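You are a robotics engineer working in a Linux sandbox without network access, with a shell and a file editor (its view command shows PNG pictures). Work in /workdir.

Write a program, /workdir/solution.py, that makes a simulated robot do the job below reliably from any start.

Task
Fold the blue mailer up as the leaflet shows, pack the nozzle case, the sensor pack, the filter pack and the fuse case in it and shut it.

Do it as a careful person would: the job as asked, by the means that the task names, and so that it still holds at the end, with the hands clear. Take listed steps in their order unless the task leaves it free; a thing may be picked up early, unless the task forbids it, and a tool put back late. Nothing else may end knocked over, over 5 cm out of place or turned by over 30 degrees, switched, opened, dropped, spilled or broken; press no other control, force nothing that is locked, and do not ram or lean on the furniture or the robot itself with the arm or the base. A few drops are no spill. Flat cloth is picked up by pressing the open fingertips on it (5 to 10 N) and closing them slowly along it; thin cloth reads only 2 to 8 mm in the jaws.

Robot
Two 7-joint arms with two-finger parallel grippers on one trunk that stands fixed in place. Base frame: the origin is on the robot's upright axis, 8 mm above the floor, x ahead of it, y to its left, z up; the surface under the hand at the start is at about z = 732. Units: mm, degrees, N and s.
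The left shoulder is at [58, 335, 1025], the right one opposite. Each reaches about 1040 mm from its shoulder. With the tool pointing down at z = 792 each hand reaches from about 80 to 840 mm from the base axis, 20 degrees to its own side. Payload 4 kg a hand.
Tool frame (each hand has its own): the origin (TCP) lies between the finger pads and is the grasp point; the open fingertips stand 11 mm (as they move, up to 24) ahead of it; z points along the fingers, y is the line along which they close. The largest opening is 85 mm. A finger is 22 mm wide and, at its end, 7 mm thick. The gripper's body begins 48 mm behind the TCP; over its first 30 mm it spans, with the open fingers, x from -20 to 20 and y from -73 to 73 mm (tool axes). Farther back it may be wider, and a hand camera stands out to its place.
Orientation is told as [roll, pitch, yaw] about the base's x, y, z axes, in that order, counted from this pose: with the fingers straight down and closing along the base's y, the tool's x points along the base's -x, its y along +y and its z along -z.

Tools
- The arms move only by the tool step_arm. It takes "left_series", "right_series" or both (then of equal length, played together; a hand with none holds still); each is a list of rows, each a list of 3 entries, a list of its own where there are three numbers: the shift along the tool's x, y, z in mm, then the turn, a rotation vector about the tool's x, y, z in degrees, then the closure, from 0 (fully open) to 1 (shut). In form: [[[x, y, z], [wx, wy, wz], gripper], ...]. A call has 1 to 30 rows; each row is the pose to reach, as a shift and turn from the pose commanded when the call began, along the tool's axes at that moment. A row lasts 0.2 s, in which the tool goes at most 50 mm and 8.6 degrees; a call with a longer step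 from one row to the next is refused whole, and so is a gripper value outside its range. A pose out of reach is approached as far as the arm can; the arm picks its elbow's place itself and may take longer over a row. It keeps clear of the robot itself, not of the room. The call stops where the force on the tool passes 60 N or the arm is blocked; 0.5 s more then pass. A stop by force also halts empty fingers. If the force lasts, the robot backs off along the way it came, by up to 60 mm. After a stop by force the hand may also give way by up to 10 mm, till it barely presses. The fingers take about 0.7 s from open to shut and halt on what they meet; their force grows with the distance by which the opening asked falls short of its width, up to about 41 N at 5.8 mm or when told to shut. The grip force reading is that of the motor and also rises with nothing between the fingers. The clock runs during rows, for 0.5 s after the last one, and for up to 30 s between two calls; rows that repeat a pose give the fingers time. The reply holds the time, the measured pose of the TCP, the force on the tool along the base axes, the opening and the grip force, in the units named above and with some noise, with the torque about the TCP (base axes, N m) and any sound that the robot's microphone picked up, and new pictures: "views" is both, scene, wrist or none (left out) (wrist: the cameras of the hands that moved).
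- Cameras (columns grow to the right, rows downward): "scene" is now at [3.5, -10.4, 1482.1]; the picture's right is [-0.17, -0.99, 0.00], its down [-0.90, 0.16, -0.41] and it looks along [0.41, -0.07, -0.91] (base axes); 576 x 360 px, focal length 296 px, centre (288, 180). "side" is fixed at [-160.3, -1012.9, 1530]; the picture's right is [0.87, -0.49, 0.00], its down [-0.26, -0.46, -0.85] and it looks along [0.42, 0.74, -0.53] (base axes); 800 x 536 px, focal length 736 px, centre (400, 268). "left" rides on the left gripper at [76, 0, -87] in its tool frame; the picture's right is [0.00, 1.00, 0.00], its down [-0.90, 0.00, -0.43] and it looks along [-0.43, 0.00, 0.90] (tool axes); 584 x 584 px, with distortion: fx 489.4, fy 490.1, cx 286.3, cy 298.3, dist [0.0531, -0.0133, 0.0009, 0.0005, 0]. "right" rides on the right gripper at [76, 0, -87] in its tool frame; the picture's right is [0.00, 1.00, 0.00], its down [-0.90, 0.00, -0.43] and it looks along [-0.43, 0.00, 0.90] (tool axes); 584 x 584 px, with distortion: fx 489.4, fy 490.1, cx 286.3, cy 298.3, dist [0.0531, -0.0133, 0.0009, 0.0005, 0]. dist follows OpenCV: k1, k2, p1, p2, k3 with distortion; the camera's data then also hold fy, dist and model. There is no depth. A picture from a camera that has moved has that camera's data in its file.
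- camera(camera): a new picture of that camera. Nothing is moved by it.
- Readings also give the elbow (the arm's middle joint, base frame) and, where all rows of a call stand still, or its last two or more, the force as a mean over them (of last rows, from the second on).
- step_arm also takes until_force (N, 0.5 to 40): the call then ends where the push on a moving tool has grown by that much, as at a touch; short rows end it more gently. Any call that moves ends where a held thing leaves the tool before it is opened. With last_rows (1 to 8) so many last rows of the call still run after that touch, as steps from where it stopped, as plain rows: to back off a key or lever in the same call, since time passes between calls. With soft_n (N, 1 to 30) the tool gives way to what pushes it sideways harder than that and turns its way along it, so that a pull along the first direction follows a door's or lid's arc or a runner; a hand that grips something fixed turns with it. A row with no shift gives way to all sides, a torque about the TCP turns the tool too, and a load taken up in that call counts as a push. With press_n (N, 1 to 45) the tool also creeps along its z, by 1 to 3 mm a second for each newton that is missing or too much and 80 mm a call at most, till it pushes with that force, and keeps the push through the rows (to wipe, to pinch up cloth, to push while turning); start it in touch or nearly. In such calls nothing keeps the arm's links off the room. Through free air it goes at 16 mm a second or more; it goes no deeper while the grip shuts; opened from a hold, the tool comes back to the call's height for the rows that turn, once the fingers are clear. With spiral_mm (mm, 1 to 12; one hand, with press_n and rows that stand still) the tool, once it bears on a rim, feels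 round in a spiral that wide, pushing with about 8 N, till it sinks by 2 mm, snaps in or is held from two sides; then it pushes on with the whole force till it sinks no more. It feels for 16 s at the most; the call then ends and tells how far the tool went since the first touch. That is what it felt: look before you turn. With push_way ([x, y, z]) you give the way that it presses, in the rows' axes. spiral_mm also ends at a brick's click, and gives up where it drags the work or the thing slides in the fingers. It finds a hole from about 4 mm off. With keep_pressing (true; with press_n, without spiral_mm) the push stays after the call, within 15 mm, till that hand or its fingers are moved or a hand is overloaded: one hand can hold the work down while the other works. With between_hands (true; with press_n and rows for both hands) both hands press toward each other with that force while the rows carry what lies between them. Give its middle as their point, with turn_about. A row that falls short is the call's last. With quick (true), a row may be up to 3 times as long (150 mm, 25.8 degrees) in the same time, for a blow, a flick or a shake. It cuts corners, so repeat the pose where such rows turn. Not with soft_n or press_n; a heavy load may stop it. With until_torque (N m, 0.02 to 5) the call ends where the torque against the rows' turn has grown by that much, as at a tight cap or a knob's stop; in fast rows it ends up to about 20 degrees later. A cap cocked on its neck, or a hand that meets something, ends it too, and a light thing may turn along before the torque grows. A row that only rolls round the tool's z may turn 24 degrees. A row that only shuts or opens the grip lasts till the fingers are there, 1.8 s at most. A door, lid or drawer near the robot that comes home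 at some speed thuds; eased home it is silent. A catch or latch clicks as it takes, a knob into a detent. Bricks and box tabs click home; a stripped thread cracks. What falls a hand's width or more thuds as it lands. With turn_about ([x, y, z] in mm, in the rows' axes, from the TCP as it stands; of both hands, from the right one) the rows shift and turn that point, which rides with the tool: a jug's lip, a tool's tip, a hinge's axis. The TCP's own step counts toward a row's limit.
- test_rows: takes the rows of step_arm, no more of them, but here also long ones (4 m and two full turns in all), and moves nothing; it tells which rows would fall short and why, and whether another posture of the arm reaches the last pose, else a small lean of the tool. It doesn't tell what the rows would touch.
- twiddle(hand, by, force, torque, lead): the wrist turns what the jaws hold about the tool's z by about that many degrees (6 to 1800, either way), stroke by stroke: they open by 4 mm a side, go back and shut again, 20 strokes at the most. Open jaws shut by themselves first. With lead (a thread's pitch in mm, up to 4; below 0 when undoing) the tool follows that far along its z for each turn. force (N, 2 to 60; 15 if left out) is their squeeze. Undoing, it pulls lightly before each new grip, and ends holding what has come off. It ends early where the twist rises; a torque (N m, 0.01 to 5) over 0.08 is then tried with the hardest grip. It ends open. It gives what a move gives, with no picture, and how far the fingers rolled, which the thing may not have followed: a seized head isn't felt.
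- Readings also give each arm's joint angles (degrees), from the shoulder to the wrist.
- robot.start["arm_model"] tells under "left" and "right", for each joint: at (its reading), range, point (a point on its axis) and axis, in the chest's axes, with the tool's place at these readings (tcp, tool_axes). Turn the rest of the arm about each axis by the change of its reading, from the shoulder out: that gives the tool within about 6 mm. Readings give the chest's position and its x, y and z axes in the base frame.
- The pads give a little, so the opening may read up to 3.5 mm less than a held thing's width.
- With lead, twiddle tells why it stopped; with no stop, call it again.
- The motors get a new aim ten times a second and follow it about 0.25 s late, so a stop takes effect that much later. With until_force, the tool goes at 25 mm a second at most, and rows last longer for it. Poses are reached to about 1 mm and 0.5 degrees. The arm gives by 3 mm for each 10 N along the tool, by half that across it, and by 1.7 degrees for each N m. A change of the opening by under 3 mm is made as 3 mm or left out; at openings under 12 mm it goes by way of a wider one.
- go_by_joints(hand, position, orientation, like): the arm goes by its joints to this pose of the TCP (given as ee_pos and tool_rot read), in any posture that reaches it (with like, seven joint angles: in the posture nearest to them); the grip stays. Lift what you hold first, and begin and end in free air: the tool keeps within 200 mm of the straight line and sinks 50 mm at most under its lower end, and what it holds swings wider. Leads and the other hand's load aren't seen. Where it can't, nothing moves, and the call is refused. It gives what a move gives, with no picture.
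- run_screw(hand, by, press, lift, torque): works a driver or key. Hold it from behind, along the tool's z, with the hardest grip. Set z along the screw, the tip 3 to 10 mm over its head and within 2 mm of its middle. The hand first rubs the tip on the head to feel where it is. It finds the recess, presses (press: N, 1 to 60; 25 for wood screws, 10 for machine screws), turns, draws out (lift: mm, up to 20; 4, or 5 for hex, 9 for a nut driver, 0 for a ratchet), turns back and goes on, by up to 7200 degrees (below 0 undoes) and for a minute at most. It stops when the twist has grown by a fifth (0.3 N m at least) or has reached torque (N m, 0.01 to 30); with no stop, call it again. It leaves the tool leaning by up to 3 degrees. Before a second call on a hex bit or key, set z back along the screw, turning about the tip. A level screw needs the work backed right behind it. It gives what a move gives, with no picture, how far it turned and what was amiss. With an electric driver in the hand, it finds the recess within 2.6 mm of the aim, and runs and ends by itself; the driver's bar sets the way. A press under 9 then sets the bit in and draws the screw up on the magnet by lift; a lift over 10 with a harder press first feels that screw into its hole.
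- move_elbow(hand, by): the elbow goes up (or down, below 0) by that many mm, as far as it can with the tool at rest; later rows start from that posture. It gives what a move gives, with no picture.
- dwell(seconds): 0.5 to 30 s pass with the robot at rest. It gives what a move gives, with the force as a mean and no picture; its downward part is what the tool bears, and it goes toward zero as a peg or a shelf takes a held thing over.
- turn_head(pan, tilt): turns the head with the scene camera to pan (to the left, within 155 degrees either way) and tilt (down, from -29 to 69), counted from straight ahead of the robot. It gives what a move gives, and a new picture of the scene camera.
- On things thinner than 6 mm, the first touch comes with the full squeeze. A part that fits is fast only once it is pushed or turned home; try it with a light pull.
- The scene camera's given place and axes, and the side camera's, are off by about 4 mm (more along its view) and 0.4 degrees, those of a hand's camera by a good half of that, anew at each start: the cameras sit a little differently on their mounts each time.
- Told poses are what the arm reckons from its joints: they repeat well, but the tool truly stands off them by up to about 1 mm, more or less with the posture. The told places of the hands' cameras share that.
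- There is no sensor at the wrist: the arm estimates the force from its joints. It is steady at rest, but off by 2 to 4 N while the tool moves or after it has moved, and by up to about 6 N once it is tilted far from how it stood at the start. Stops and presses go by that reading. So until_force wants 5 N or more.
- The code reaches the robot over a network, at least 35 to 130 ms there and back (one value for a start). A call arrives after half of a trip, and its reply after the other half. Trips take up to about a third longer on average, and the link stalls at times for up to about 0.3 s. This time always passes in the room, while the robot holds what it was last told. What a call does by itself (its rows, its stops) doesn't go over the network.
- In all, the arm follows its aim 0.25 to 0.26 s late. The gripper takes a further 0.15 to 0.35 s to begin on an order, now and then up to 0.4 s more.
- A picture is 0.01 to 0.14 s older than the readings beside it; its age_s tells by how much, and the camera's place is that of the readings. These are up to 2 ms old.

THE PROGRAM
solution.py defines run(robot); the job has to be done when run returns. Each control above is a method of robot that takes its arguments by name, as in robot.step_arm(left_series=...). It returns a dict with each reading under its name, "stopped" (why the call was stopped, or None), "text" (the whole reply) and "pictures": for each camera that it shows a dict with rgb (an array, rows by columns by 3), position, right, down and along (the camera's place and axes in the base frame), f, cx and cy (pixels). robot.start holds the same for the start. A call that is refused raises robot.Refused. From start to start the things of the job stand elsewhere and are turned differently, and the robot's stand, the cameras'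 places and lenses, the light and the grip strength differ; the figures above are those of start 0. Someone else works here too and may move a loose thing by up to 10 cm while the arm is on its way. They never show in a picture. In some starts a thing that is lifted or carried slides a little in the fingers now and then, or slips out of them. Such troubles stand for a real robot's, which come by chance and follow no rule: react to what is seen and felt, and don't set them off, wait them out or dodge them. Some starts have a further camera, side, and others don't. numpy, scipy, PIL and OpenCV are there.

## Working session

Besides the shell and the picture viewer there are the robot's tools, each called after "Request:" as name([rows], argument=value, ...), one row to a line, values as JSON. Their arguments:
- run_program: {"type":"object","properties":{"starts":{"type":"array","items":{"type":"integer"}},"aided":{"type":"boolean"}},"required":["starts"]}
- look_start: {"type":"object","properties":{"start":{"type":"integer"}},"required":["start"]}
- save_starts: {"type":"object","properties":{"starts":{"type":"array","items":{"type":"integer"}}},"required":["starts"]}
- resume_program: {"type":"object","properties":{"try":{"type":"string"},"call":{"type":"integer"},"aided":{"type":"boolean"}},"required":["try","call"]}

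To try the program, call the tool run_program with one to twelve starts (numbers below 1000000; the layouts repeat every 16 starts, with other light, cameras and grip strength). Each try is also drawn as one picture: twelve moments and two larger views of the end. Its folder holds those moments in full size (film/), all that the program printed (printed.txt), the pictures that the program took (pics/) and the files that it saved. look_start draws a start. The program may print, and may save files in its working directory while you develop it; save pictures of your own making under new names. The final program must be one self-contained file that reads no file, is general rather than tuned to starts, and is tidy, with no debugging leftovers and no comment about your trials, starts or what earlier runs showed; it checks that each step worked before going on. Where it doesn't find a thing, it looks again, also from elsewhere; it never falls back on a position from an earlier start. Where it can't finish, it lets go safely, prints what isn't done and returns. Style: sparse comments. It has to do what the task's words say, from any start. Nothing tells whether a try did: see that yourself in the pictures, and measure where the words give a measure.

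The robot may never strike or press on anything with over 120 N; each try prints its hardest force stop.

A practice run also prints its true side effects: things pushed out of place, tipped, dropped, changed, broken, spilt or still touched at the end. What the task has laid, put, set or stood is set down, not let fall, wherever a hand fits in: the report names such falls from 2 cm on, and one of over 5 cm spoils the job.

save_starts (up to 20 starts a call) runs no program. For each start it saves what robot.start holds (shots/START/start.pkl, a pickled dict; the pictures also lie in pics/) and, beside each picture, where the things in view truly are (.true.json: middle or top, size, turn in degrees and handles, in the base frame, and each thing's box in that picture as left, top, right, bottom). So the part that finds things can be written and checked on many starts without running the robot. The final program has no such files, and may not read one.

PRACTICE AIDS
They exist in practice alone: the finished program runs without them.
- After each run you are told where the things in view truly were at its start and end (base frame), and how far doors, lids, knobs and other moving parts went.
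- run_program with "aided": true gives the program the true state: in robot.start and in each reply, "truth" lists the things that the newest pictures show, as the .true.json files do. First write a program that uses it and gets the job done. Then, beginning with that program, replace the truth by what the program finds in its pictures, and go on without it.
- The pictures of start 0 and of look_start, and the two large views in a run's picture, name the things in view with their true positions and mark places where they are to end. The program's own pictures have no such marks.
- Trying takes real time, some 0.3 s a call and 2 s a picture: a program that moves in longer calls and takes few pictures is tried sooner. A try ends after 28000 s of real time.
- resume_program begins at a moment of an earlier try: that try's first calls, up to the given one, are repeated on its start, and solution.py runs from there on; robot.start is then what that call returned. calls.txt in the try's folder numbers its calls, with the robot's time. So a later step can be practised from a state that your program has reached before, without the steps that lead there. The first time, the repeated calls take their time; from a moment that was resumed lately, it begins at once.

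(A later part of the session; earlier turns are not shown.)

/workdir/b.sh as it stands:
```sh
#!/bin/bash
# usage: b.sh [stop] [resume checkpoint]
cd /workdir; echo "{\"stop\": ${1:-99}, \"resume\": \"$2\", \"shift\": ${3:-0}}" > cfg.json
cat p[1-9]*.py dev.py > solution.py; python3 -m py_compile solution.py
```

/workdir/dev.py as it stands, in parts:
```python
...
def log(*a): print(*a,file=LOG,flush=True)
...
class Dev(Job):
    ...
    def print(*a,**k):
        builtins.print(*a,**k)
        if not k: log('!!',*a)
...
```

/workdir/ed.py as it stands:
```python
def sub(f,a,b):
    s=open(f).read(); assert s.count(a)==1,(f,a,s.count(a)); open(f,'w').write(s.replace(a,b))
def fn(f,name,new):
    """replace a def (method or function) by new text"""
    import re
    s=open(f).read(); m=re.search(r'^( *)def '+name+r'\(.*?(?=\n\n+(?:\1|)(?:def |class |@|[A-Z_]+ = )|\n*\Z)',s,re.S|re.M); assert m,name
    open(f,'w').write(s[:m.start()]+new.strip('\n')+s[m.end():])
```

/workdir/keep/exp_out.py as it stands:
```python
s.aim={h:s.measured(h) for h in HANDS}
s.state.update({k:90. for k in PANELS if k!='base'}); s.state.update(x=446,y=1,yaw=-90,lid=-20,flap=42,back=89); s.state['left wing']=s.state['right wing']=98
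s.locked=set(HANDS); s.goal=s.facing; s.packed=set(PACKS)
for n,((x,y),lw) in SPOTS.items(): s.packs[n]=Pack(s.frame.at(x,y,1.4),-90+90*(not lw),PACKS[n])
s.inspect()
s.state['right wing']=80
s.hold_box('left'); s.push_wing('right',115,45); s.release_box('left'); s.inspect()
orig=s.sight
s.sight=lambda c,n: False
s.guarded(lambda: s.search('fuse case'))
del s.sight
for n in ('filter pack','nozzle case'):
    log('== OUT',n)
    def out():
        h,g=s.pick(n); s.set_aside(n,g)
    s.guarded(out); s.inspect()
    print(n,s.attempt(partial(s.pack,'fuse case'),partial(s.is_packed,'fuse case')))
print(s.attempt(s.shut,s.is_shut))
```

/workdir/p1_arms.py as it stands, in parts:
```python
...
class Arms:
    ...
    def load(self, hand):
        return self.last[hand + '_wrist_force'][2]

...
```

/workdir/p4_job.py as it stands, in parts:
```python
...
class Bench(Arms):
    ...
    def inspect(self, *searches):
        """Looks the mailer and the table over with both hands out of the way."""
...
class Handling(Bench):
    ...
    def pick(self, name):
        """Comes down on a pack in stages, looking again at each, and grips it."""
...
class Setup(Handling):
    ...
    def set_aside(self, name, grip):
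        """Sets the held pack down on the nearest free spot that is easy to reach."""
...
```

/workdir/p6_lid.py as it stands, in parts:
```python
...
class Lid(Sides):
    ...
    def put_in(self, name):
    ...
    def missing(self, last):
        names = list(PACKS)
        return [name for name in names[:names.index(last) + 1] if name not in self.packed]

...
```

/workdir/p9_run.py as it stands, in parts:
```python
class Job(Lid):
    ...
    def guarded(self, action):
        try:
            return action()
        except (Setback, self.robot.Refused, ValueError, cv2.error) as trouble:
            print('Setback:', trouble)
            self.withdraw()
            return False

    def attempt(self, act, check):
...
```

Request:
resume_program(try="081_start107", call=491, aided=true)

```text
start 107: the program crashed; ended at 897 s after 78 calls; force stops 0; side effects: none; picture: runs/093_start107/film.png
truly, at the start (base frame, mm): blue mailer middle [450.0, -12.0, 733.0], turned -85.0 degrees; nozzle case middle [554.0, 310.0, 740.0], turned 117.0 degrees; blue mailer inside top [454.0, -12.0, 735.0], turned -85.0 degrees; sensor pack middle [669.0, 152.0, 740.0], turned 82.0 degrees; filter pack middle [373.0, -278.0, 740.0], turned 125.0 degrees; fuse case middle [466.0, -384.0, 740.0], turned 49.0 degrees; blue mailer right inner wall middle [466.0, -202.0, 733.0], turned to 0.0 degrees (shut 90.0, open 0.0); blue mailer right wall top middle [464.0, -171.0, 733.0], turned to 0.0 degrees (shut 90.0, open 0.0); blue mailer right outer wall middle [461.0, -139.0, 733.0], turned to -0.0 degrees (shut 90.0, open 0.0); blue mailer right back ear middle [544.0, -124.0, 733.0], turned to 0.0 degrees (shut 90.0, open 0.0); blue mailer right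 front ear middle [377.0, -139.0, 733.0], turned to -0.0 degrees (shut 90.0, open 0.0); blue mailer left inner wall middle [433.0, 177.0, 733.0], turned to 0.0 degrees (shut 90.0, open 0.0); blue mailer left wall top middle [436.0, 146.0, 733.0], turned to 0.0 degrees (shut 90.0, open 0.0); blue mailer left back ear middle [522.0, 114.0, 733.0], turned to 0.0 degrees (shut 90.0, open 0.0); blue mailer right lid wing middle [628.0, -105.0, 733.0], turned to 0.0 degrees (shut 90.0, open 0.0); blue mailer left outer wall middle [438.0, 114.0, 733.0], turned to -0.0 degrees (shut 90.0, open 0.0)
truly, at the end (base frame, mm): blue mailer middle [450.0, 0.0, 733.0], turned -89.0 degrees; nozzle case middle [454.0, 58.0, 743.0], turned 0.0 degrees; blue mailer inside top [454.0, 0.0, 735.0], turned -89.0 degrees; sensor pack middle [452.0, -63.0, 743.0], turned 0.0 degrees; filter pack middle [473.0, -4.0, 743.0], turned -89.0 degrees; fuse case middle [431.0, -5.0, 743.0], turned -90.0 degrees; blue mailer left lid wing middle [498.0, 84.0, 849.0], turned to 98.7 degrees (shut 90.0, open 0.0); blue mailer right lid wing middle [500.0, -84.0, 849.0], turned to 96.6 degrees (shut 90.0, open 0.0); blue mailer tuck flap middle [519.0, 1.0, 920.0], turned to 39.7 degrees (shut 90.0, open 0.0); blue mailer left wall top middle [450.0, 95.0, 790.0], turned to 91.6 degrees (shut 90.0, open 0.0); blue mailer right wall top middle [451.0, -95.0, 790.0], turned to 92.7 degrees (shut 90.0, open 0.0); blue mailer left outer wall middle [450.0, 98.0, 762.0], turned to 89.5 degrees (shut 90.0, open 0.0); blue mailer right outer wall middle [451.0, -99.0, 762.0], turned to 89.5 degrees (shut 90.0, open 0.0); blue mailer lid middle [519.0, 1.0, 844.0], turned to -11.4 degrees (shut 90.0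, open 0.0); blue mailer left inner wall middle [450.0, 91.0, 762.0], turned to 87.7 degrees (shut 90.0, open 0.0); blue mailer right inner wall middle [451.0, -91.0, 762.0], turned to 86.6 degrees (shut 90.0, open 0.0)
truly, parts that move: blue mailer right inner wall turns from 90 (shut) to 0 (open) degrees: 0 at the start, 0 to 86.6 on the way, 86.6 at the end; blue mailer right wall top turns from 90 (shut) to 0 (open) degrees: 0 at the start, 0 to 92.7 on the way, 92.7 at the end; blue mailer right outer wall turns from 90 (shut) to 0 (open) degrees: -0 at the start, -0 to 89.5 on the way, 89.5 at the end; blue mailer right back ear turns from 90 (shut) to 0 (open) degrees: 0 at the start, 0 to 89.5 on the way, 89.5 at the end; blue mailer right front ear turns from 90 (shut) to 0 (open) degrees: -0 at the start, -0 to 89.5 on the way, 89.5 at the end; blue mailer left inner wall turns from 90 (shut) to 0 (open) degrees: 0 at the start, 0 to 87.7 on the way, 87.7 at the end; blue mailer left wall top turns from 90 (shut) to 0 (open) degrees: 0 at the start, 0 to 91.6 on the way, 91.6 at the end; blue mailer left back ear turns from 90 (shut) to 0 (open) degrees: 0 at the start, 0 to 90 on the way, 89.5 at the end
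Setback: the fuse case is nowhere to be seen
Setback: the fingers cannot get at the filter pack
Traceback (most recent call last):
  File "solution.py", line 1697, in run
    if os.path.exists('/workdir/exp.py'): exec(open('/workdir/exp.py').read(),{**globals(),'job':job,'s':job,'save':save}); return
                                          ~~~~^^^^^^^^^^^^^^^^^^^^^^^^^^^^^^^^^^^^^^^^^^^^^^^^^^^^^^^^^^^^^^^^^^^^^^^^^^^^
  File "<string>", line 17, in <module>
  File "solution.py", line 1601, in attempt
    self.guarded(arranged_act)
    ~~~~~~~~~~~~^^^^^^^^^^^^^^
  File "solution.py", line 1588, in guarded
    return action()
  File "solution.py", line 1598, in arranged_act
    act()
    ~~~^^
  File "solution.py", line 1514, in pack
    self.put_in(self.missing(name)[0])
                ~~~~~~~~~~~~~~~~~~^^^
IndexError: list index out of range
```

```bash
cd /workdir && mv exp.py keep/exp_out.py; cp keep/solution_091.py solution.py; grep "!!\|>>\|==\|~~\|TILT\|carry\|pick:\|pull_clear" runs/093_start107/log.txt | sed 's/ \(Lbe\|Lfe\|Li\|Lo\|Lt\|Rfe\|Rbe\|Ri\|Ro\|Rt\|front\|back\)=[-0-9/]*//g' | cut -c1-150 | head -50
```

```text
!! Setback: the fuse case is nowhere to be seen
== OUT filter pack
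!! Setback: the fingers cannot get at the filter pack
```

```bash
cd /workdir && cat > /tmp/e.py <<'EOF'
import sys; sys.path.insert(0,'/workdir')
from ed import *
sub('p6_lid.py','''        self.put_in(self.missing(name)[0])
''','''        if missing := self.missing(name):
            self.put_in(missing[0])
''')
EOF
python3 /tmp/e.py; grep "CHECKPOINT 14" runs/074_start15/log.txt; cat > exp.py <<'EOF'
s.inspect()
for n in ('filter pack','nozzle case','fuse case'):
    log('== OUT',n)
    def out():
        h,g=s.pick(n); s.set_aside(n,g)
    s.guarded(out); s.inspect()
    print(n,s.attempt(partial(s.pack,'fuse case'),partial(s.is_packed,'fuse case')))
print(s.attempt(s.shut,s.is_shut))
EOF
./b.sh 99 runs/074_start15/cp14.pkl; python3 -c "
import pickle; d=pickle.load(open('runs/074_start15/cp14.pkl','rb')); print(d['n'],list(d['job']))"
```

```text
== CHECKPOINT 14 call 414: shut the lid
414 ['clicks', 'carrier', 'aim', 'state', 'casts', 'packs', 'folds', 'locked', 'packed', 'backdrop', 'top', 'taken', 'goal', 'facing', 'front_hand']
```

Request:
resume_program(try="074_start15", call=414, aided=true)

```text
start 15: the program ran to its end; ended at 1381 s after 463 calls; force stops 0; side effects: none; picture: runs/094_start15/film.png
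truly, at the start (base frame, mm): blue mailer middle [530.0, -27.0, 744.0], turned -130.0 degrees; nozzle case middle [427.0, 334.0, 750.0], turned -32.0 degrees; blue mailer inside top [533.0, -30.0, 745.0], turned -130.0 degrees; sensor pack middle [428.0, 240.0, 751.0], turned -134.0 degrees; filter pack middle [462.0, -331.0, 750.0], turned 120.0 degrees; fuse case middle [665.0, -325.0, 750.0], turned -69.0 degrees; blue mailer right back ear middle [516.0, -172.0, 744.0], turned to 0.0 degrees (shut 90.0, open 0.0); blue mailer right lid wing middle [589.0, -219.0, 744.0], turned to 0.0 degrees (shut 90.0, open 0.0); blue mailer right inner wall middle [406.0, -172.0, 744.0], turned to 0.0 degrees (shut 90.0, open 0.0); blue mailer right wall top middle [427.0, -148.0, 744.0], turned to 0.0 degrees (shut 90.0, open 0.0); blue mailer right outer wall middle [447.0, -124.0, 744.0], turned to -0.0 degrees (shut 90.0, open 0.0); blue mailer back wall middle [594.0, -82.0, 744.0], turned to -0.0 degrees (shut 90.0, open 0.0); blue mailer left front ear middle [544.0, 118.0, 744.0], turned to -0.0 degrees (shut 90.0, open 0.0); blue mailer lid middle [658.0, -136.0, 744.0], turned to -0.0 degrees (shut 90.0, open 0.0); blue mailer right front ear middle [388.0, -64.0, 744.0], turned to -0.0 degrees (shut 90.0, open 0.0); blue mailer front wall middle [465.0, 28.0, 744.0], turned to 0.0 degrees (shut 90.0, open 0.0)
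truly, at the end (base frame, mm): blue mailer middle [418.0, 95.0, 744.0], turned -94.0 degrees; nozzle case middle [398.0, 146.0, 753.0], turned 176.0 degrees; blue mailer inside top [422.0, 94.0, 745.0], turned -94.0 degrees; sensor pack middle [413.0, 27.0, 754.0], turned 172.0 degrees; filter pack middle [453.0, 66.0, 753.0], turned -94.0 degrees; fuse case middle [383.0, 76.0, 753.0], turned 86.0 degrees; blue mailer right lid wing middle [477.0, 3.0, 860.0], turned to 89.9 degrees (shut 90.0, open 0.0); blue mailer left lid wing middle [490.0, 177.0, 860.0], turned to 88.1 degrees (shut 90.0, open 0.0); blue mailer left wall top middle [425.0, 190.0, 801.0], turned to 91.2 degrees (shut 90.0, open 0.0); blue mailer right wall top middle [411.0, 0.0, 800.0], turned to 92.7 degrees (shut 90.0, open 0.0); blue mailer tuck flap middle [520.0, 87.0, 921.0], turned to 45.3 degrees (shut 90.0, open 0.0); blue mailer left outer wall middle [425.0, 193.0, 772.0], turned to 89.5 degrees (shut 90.0, open 0.0); blue mailer left inner wall middle [425.0, 186.0, 772.0], turned to 88.1 degrees (shut 90.0, open 0.0); blue mailer left front ear middle [394.0, 192.0, 770.0], turned to 89.5 degrees (shut 90.0, open 0.0); blue mailer right outer wall middle [411.0, -4.0, 772.0], turned to 89.5 degrees (shut 90.0, open 0.0); blue mailer right inner wall middle [412.0, 3.0, 772.0], turned to 86.6 degrees (shut 90.0, open 0.0)
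truly, parts that move: blue mailer right back ear turns from 90 (shut) to 0 (open) degrees: 0 at the start, -41.8 to 160.6 on the way, 89.5 at the end; blue mailer right lid wing turns from 90 (shut) to 0 (open) degrees: 0 at the start, 0 to 158.4 on the way, 89.9 at the end; blue mailer right inner wall turns from 90 (shut) to 0 (open) degrees: 0 at the start, 0 to 108.9 on the way, 86.6 at the end; blue mailer right wall top turns from 90 (shut) to 0 (open) degrees: 0 at the start, 0 to 98.6 on the way, 92.7 at the end; blue mailer right outer wall turns from 90 (shut) to 0 (open) degrees: -0 at the start, -0 to 90.5 on the way, 89.5 at the end; blue mailer back wall turns from 90 (shut) to 0 (open) degrees: -0 at the start, -0 to 150.5 on the way, 89.8 at the end; blue mailer left front ear turns from 90 (shut) to 0 (open) degrees: -0 at the start, -19.8 to 159.9 on the way, 89.5 at the end; blue mailer lid turns from 90 (shut) to 0 (open) degrees: -0 at the start, -59 to 23.6 on the way, -28.5 at the end
Setback: the fingers cannot get at the filter pack
filter pack True
Setback: the fingers have missed the nozzle case
Setback: the fingers have missed the nozzle case
Setback: the fingers have missed the nozzle case
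Setback: the fingers have missed the nozzle case
Setback: stopped in row 13 (right hand): the arm was blocked (hand on the other arm); the commanded pose is now the measured one
Setback: the fingers have missed the nozzle case
Setback: the fingers have missed the nozzle case
Setback: the fingers have missed the nozzle case
nozzle case False
Setback: the fingers have missed the fuse case
Setback: the fingers have missed the nozzle case
Setback: the fingers have missed the nozzle case
Setback: the fingers have missed the nozzle case
Setback: the fingers have missed the nozzle case
Setback: the fingers have missed the nozzle case
Setback: the fingers have missed the nozzle case
Setback: the fingers have missed the nozzle case
Setback: the fingers have missed the nozzle case
fuse case False
Setback: the fingers have missed the nozzle case
Setback: the fingers have missed the nozzle case
Setback: the fingers have missed the nozzle case
Setback: the fingers have missed the nozzle case
Setback: the fingers have missed the nozzle case
Setback: the fingers have missed the nozzle case
Setback: the fingers have missed the nozzle case
Setback: the fingers have missed the nozzle case
False
```

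```bash
cd /workdir && mv exp.py keep/exp_out.py; cat p[1-9]*.py > solution.py; grep "!!\|>>\|==\|TILT\|carry\|pull_clear" runs/094_start15/log.txt | sed 's/ \(Lbe\|Lfe\|Li\|Lo\|Lt\|Rfe\|Rbe\|Ri\|Ro\|Rt\|front\|back\)=[-0-9/]*//g' | cut -c1-130 | head -40
```

```text
== OUT filter pack
!! Setback: the fingers cannot get at the filter pack
!! filter pack True
== OUT nozzle case
453 t704 pull_clear:12 |l -53.1,0.4,25.6 w0.0 F0,-0,1 M-0,-0 y-0 Lw=88 lid=-29
456 t708 pull_clear:14 |l -17.1,-14.9,19.0 w0.0 F-1,0,10 M-0,-0 y-0
457 t709 pull_clear:15 |l -17.8,-17.0,104.0 w0.0 F-0,-1,-0 M-0,-0 y-0 Lw=88 lid=-29 flap=52
458 t711 pull_clear:17 |l -17.9,-16.2,103.2 w85.0 F0,-0,-0 M-0,-0 y-0 Lw=88 lid=-29
465 t718 pull_clear:12 |l -25.7,-14.2,24.9 w0.0 F-0,0,1 M2,-0 y-0 Lw=88 lid=-29
468 t722 pull_clear:14 |l -60.3,-25.2,18.9 w0.0 F3,2,9 M2,-1 y-0 Lw=88 lid=-29
469 t724 pull_clear:15 |l -61.7,-28.1,104.3 w0.0 F1,-0,-1 M1,-1 y-0 Lw=88 lid=-29 flap=52
470 t726 pull_clear:17 |l -62.1,-28.2,104.2 w85.0 F-0,-0,-0 M1,-1 y-0 Lw=88 lid=-29 flap=52
!! Setback: the fingers have missed the nozzle case
!! Setback: the fingers have missed the nozzle case
!! Setback: the fingers have missed the nozzle case
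524 t806 pick:23 |l -54.3,-21.5,9.9 w65.5 F1,-2,1 M1,4 y-0 TILT1 Lw=88 lid=-29
!! Setback: the fingers have missed the nozzle case
537 t838 pull_clear:12 |r 64.0,-2.4,25.1 w0.0 F-2,-0,-1 M0,0 y0 lid=-29 Rw=90
540 t842 pull_clear:14 |r 31.6,-17.8,19.7 w0.0 F4,3,12 M-30,-15 y0 Lw=88 lid=-29 Rw=90
541 t843 pull_clear:15 |r 29.8,-22.7,103.7 w0.0 F0,1,0 M-30,-15 y0 lid=-29 Rw=90 flap=51
542 t844 pull_clear:17 |r 29.5,-22.7,103.1 w85.0 F-1,1,0 M-30,-15 y0 lid=-29 Rw=90 flap=51
549 t851 pull_clear:12 |r 63.5,-3.5,24.9 w0.0 F-2,1,-1 M-1,-0 y0 Lw=88 lid=-29 Rw=90
552 t854 pull_clear:14 |r 33.3,-23.2,19.4 w0.0 F4,4,11 M-29,-20 y0 Lw=88 lid=-29 Rw=90
553 t856 pull_clear:15 |r 32.2,-28.1,102.7 w0.0 F-1,-0,-1 M-30,-21 y-1 Lw=88 lid=-29 Rw=90
554 t857 pull_clear:17 |r 31.6,-27.8,102.9 w84.8 F-2,-1,2 M-30,-21 y-1 Lw=88 lid=-29 Rw=90
561 t863 pull_clear:12 |r 62.8,-3.5,24.8 w0.0 F-1,0,-0 M-1,-0 y-1 Lw=88 lid=-29 Rw=90
564 t867 pull_clear:14 |r 33.9,-23.8,19.5 w0.0 F5,3,12 M-27,-19 y-1 lid=-29 Rw=90 flap=51
565 t868 pull_clear:15 |r 32.1,-28.5,103.1 w0.0 F-0,-0,1 M-27,-20 y-1 Lw=88 lid=-29 Rw=90 flap=51
566 t870 pull_clear:17 |r 32.1,-29.2,102.8 w85.0 F-1,-0,0 M-27,-20 y-1 lid=-29 Rw=90 flap=51
    >> 574 stopped in row 13 (right hand): the arm was blocked (hand on the other arm); the commanded pose is now the measured one
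574 t882 pull_clear:12 |l 75.4,5.6,101.3 w0.0 F2,2,-2 M0,-0 y-0 lid=-29 Rw=90 flap=51
!! Setback: stopped in row 13 (right hand): the arm was blocked (hand on the other arm); the commanded pose is now the measured on
    >> 575 stopped in row 10 (right hand): the arm was blocked (hand on the other arm); the commanded pose is now the measured one
588 t907 pick:23 |l -53.7,-23.8,8.8 w66.4 F1,0,3 M1,1 y-0 TILT1 Lw=88 lid=-29
!! Setback: the fingers have missed the nozzle case
589 t910 withdraw:10 |r 163.0,-12.3,227.3 w85.0 F-1,0,0 M-0,2 y-0 TILT1 Lw=88 lid=-29
601 t931 pick:23 |l -53.6,-24.2,8.6 w65.9 F1,-0,3 M-0,1 y-0 TILT1 Lw=88 lid=-28
!! Setback: the fingers have missed the nozzle case
602 t932 withdraw:10 |r 162.1,-13.1,230.2 w85.0 F-1,0,-1 M-0,1 y-0 TILT1 Lw=88 lid=-28
!! Setback: the fingers have missed the nozzle case
```

```bash
cd /workdir && ls && python3 lint.py | grep -v "unused local"; cat p[1-9]*.py | diff - solution.py && echo same; diff keep/solution_091.py solution.py
```

```text
__pycache__
b.sh
c1.py
c2.py
cfg.json
cl2.py
clash.py
dbg.py
dev.py
ds.py
e1.py
e10.py
e2.py
e3.py
e4.py
e5.py
e6.py
e7.py
e8.py
e9.py
ed.py
ev_lab.py
ev_scene.py
fold.py
keep
l2.sh
l3.sh
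l4.sh
lg.sh
lib.py
lint.py
mk.sh
model.py
mont.py
o16.py
off.py
p1_arms.py
p2_model.py
p3_vision.py
p4_job.py
p5_sides.py
p6_lid.py
p9_run.py
pics
probe.py
r.py
r_lid.py
r_roll.py
runs
shots
sm.sh
solution.py
start0
t.py
t1.py
t2.py
t3.py
tr.py
tv.py
v
vis.py
unused globals set()
undefined self. set()
unused attrs set()
long 0 lines 1616
same
1514c1514,1515
<         self.put_in(self.missing(name)[0])
---
>         if missing := self.missing(name):
>             self.put_in(missing[0])
```

```bash
cd /workdir && wc -l p[1-9]*.py && cat p9_run.py
```

```text
  177 p1_arms.py
  121 p2_model.py
  334 p3_vision.py
  545 p4_job.py
  167 p5_sides.py
  224 p6_lid.py
   48 p9_run.py
 1616 total


class Job(Lid):
    def steps(self):
        """Each step: what it is for, its moves, and the check that tells whether they worked."""
        def each(text, act, check, things):
            return [(text.format(thing), partial(act, thing), partial(check, thing)) for thing in things]

        return [('find the mailer and the packs', self.survey, lambda: self.goal is not None),
                ('raise the front wall', self.raise_front, self.front_is_up),
                ('raise the back wall', self.raise_back, self.back_is_up),
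                *each('turn the {} ears in', self.fold_ears, self.ears_are_in, HANDS),
                *each('lock the {} side', self.fold_side, self.side_is_locked, HANDS),
                *each('bend the {} wing', self.bend_wing, self.wing_is_bent, HANDS),
                ('bend the flap', self.bend_flap, self.flap_is_bent),
                *each('pack the {}', self.pack, self.is_packed, PACKS),
                ('shut the lid', self.shut, self.is_shut)]

    def guarded(self, action):
        try:
            return action()
        except (Setback, self.robot.Refused, ValueError, cv2.error) as trouble:
            print('Setback:', trouble)
            self.withdraw()
            return False

    def attempt(self, act, check):
        def arranged_act():
            if self.goal:
                self.arrange()
            act()

        for _ in range(8):
            self.guarded(arranged_act)
            if self.guarded(check):
                return True
        return False


def run(robot):
    job = Job(robot)
    steps = job.steps()
    for i, (_, act, check) in enumerate(steps):
        if not job.attempt(act, check):
            job.withdraw()
            print('Not done:', ', '.join(what for what, _, _ in steps[i:]))
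            return
    print('The mailer is folded, packed and shut.')
```

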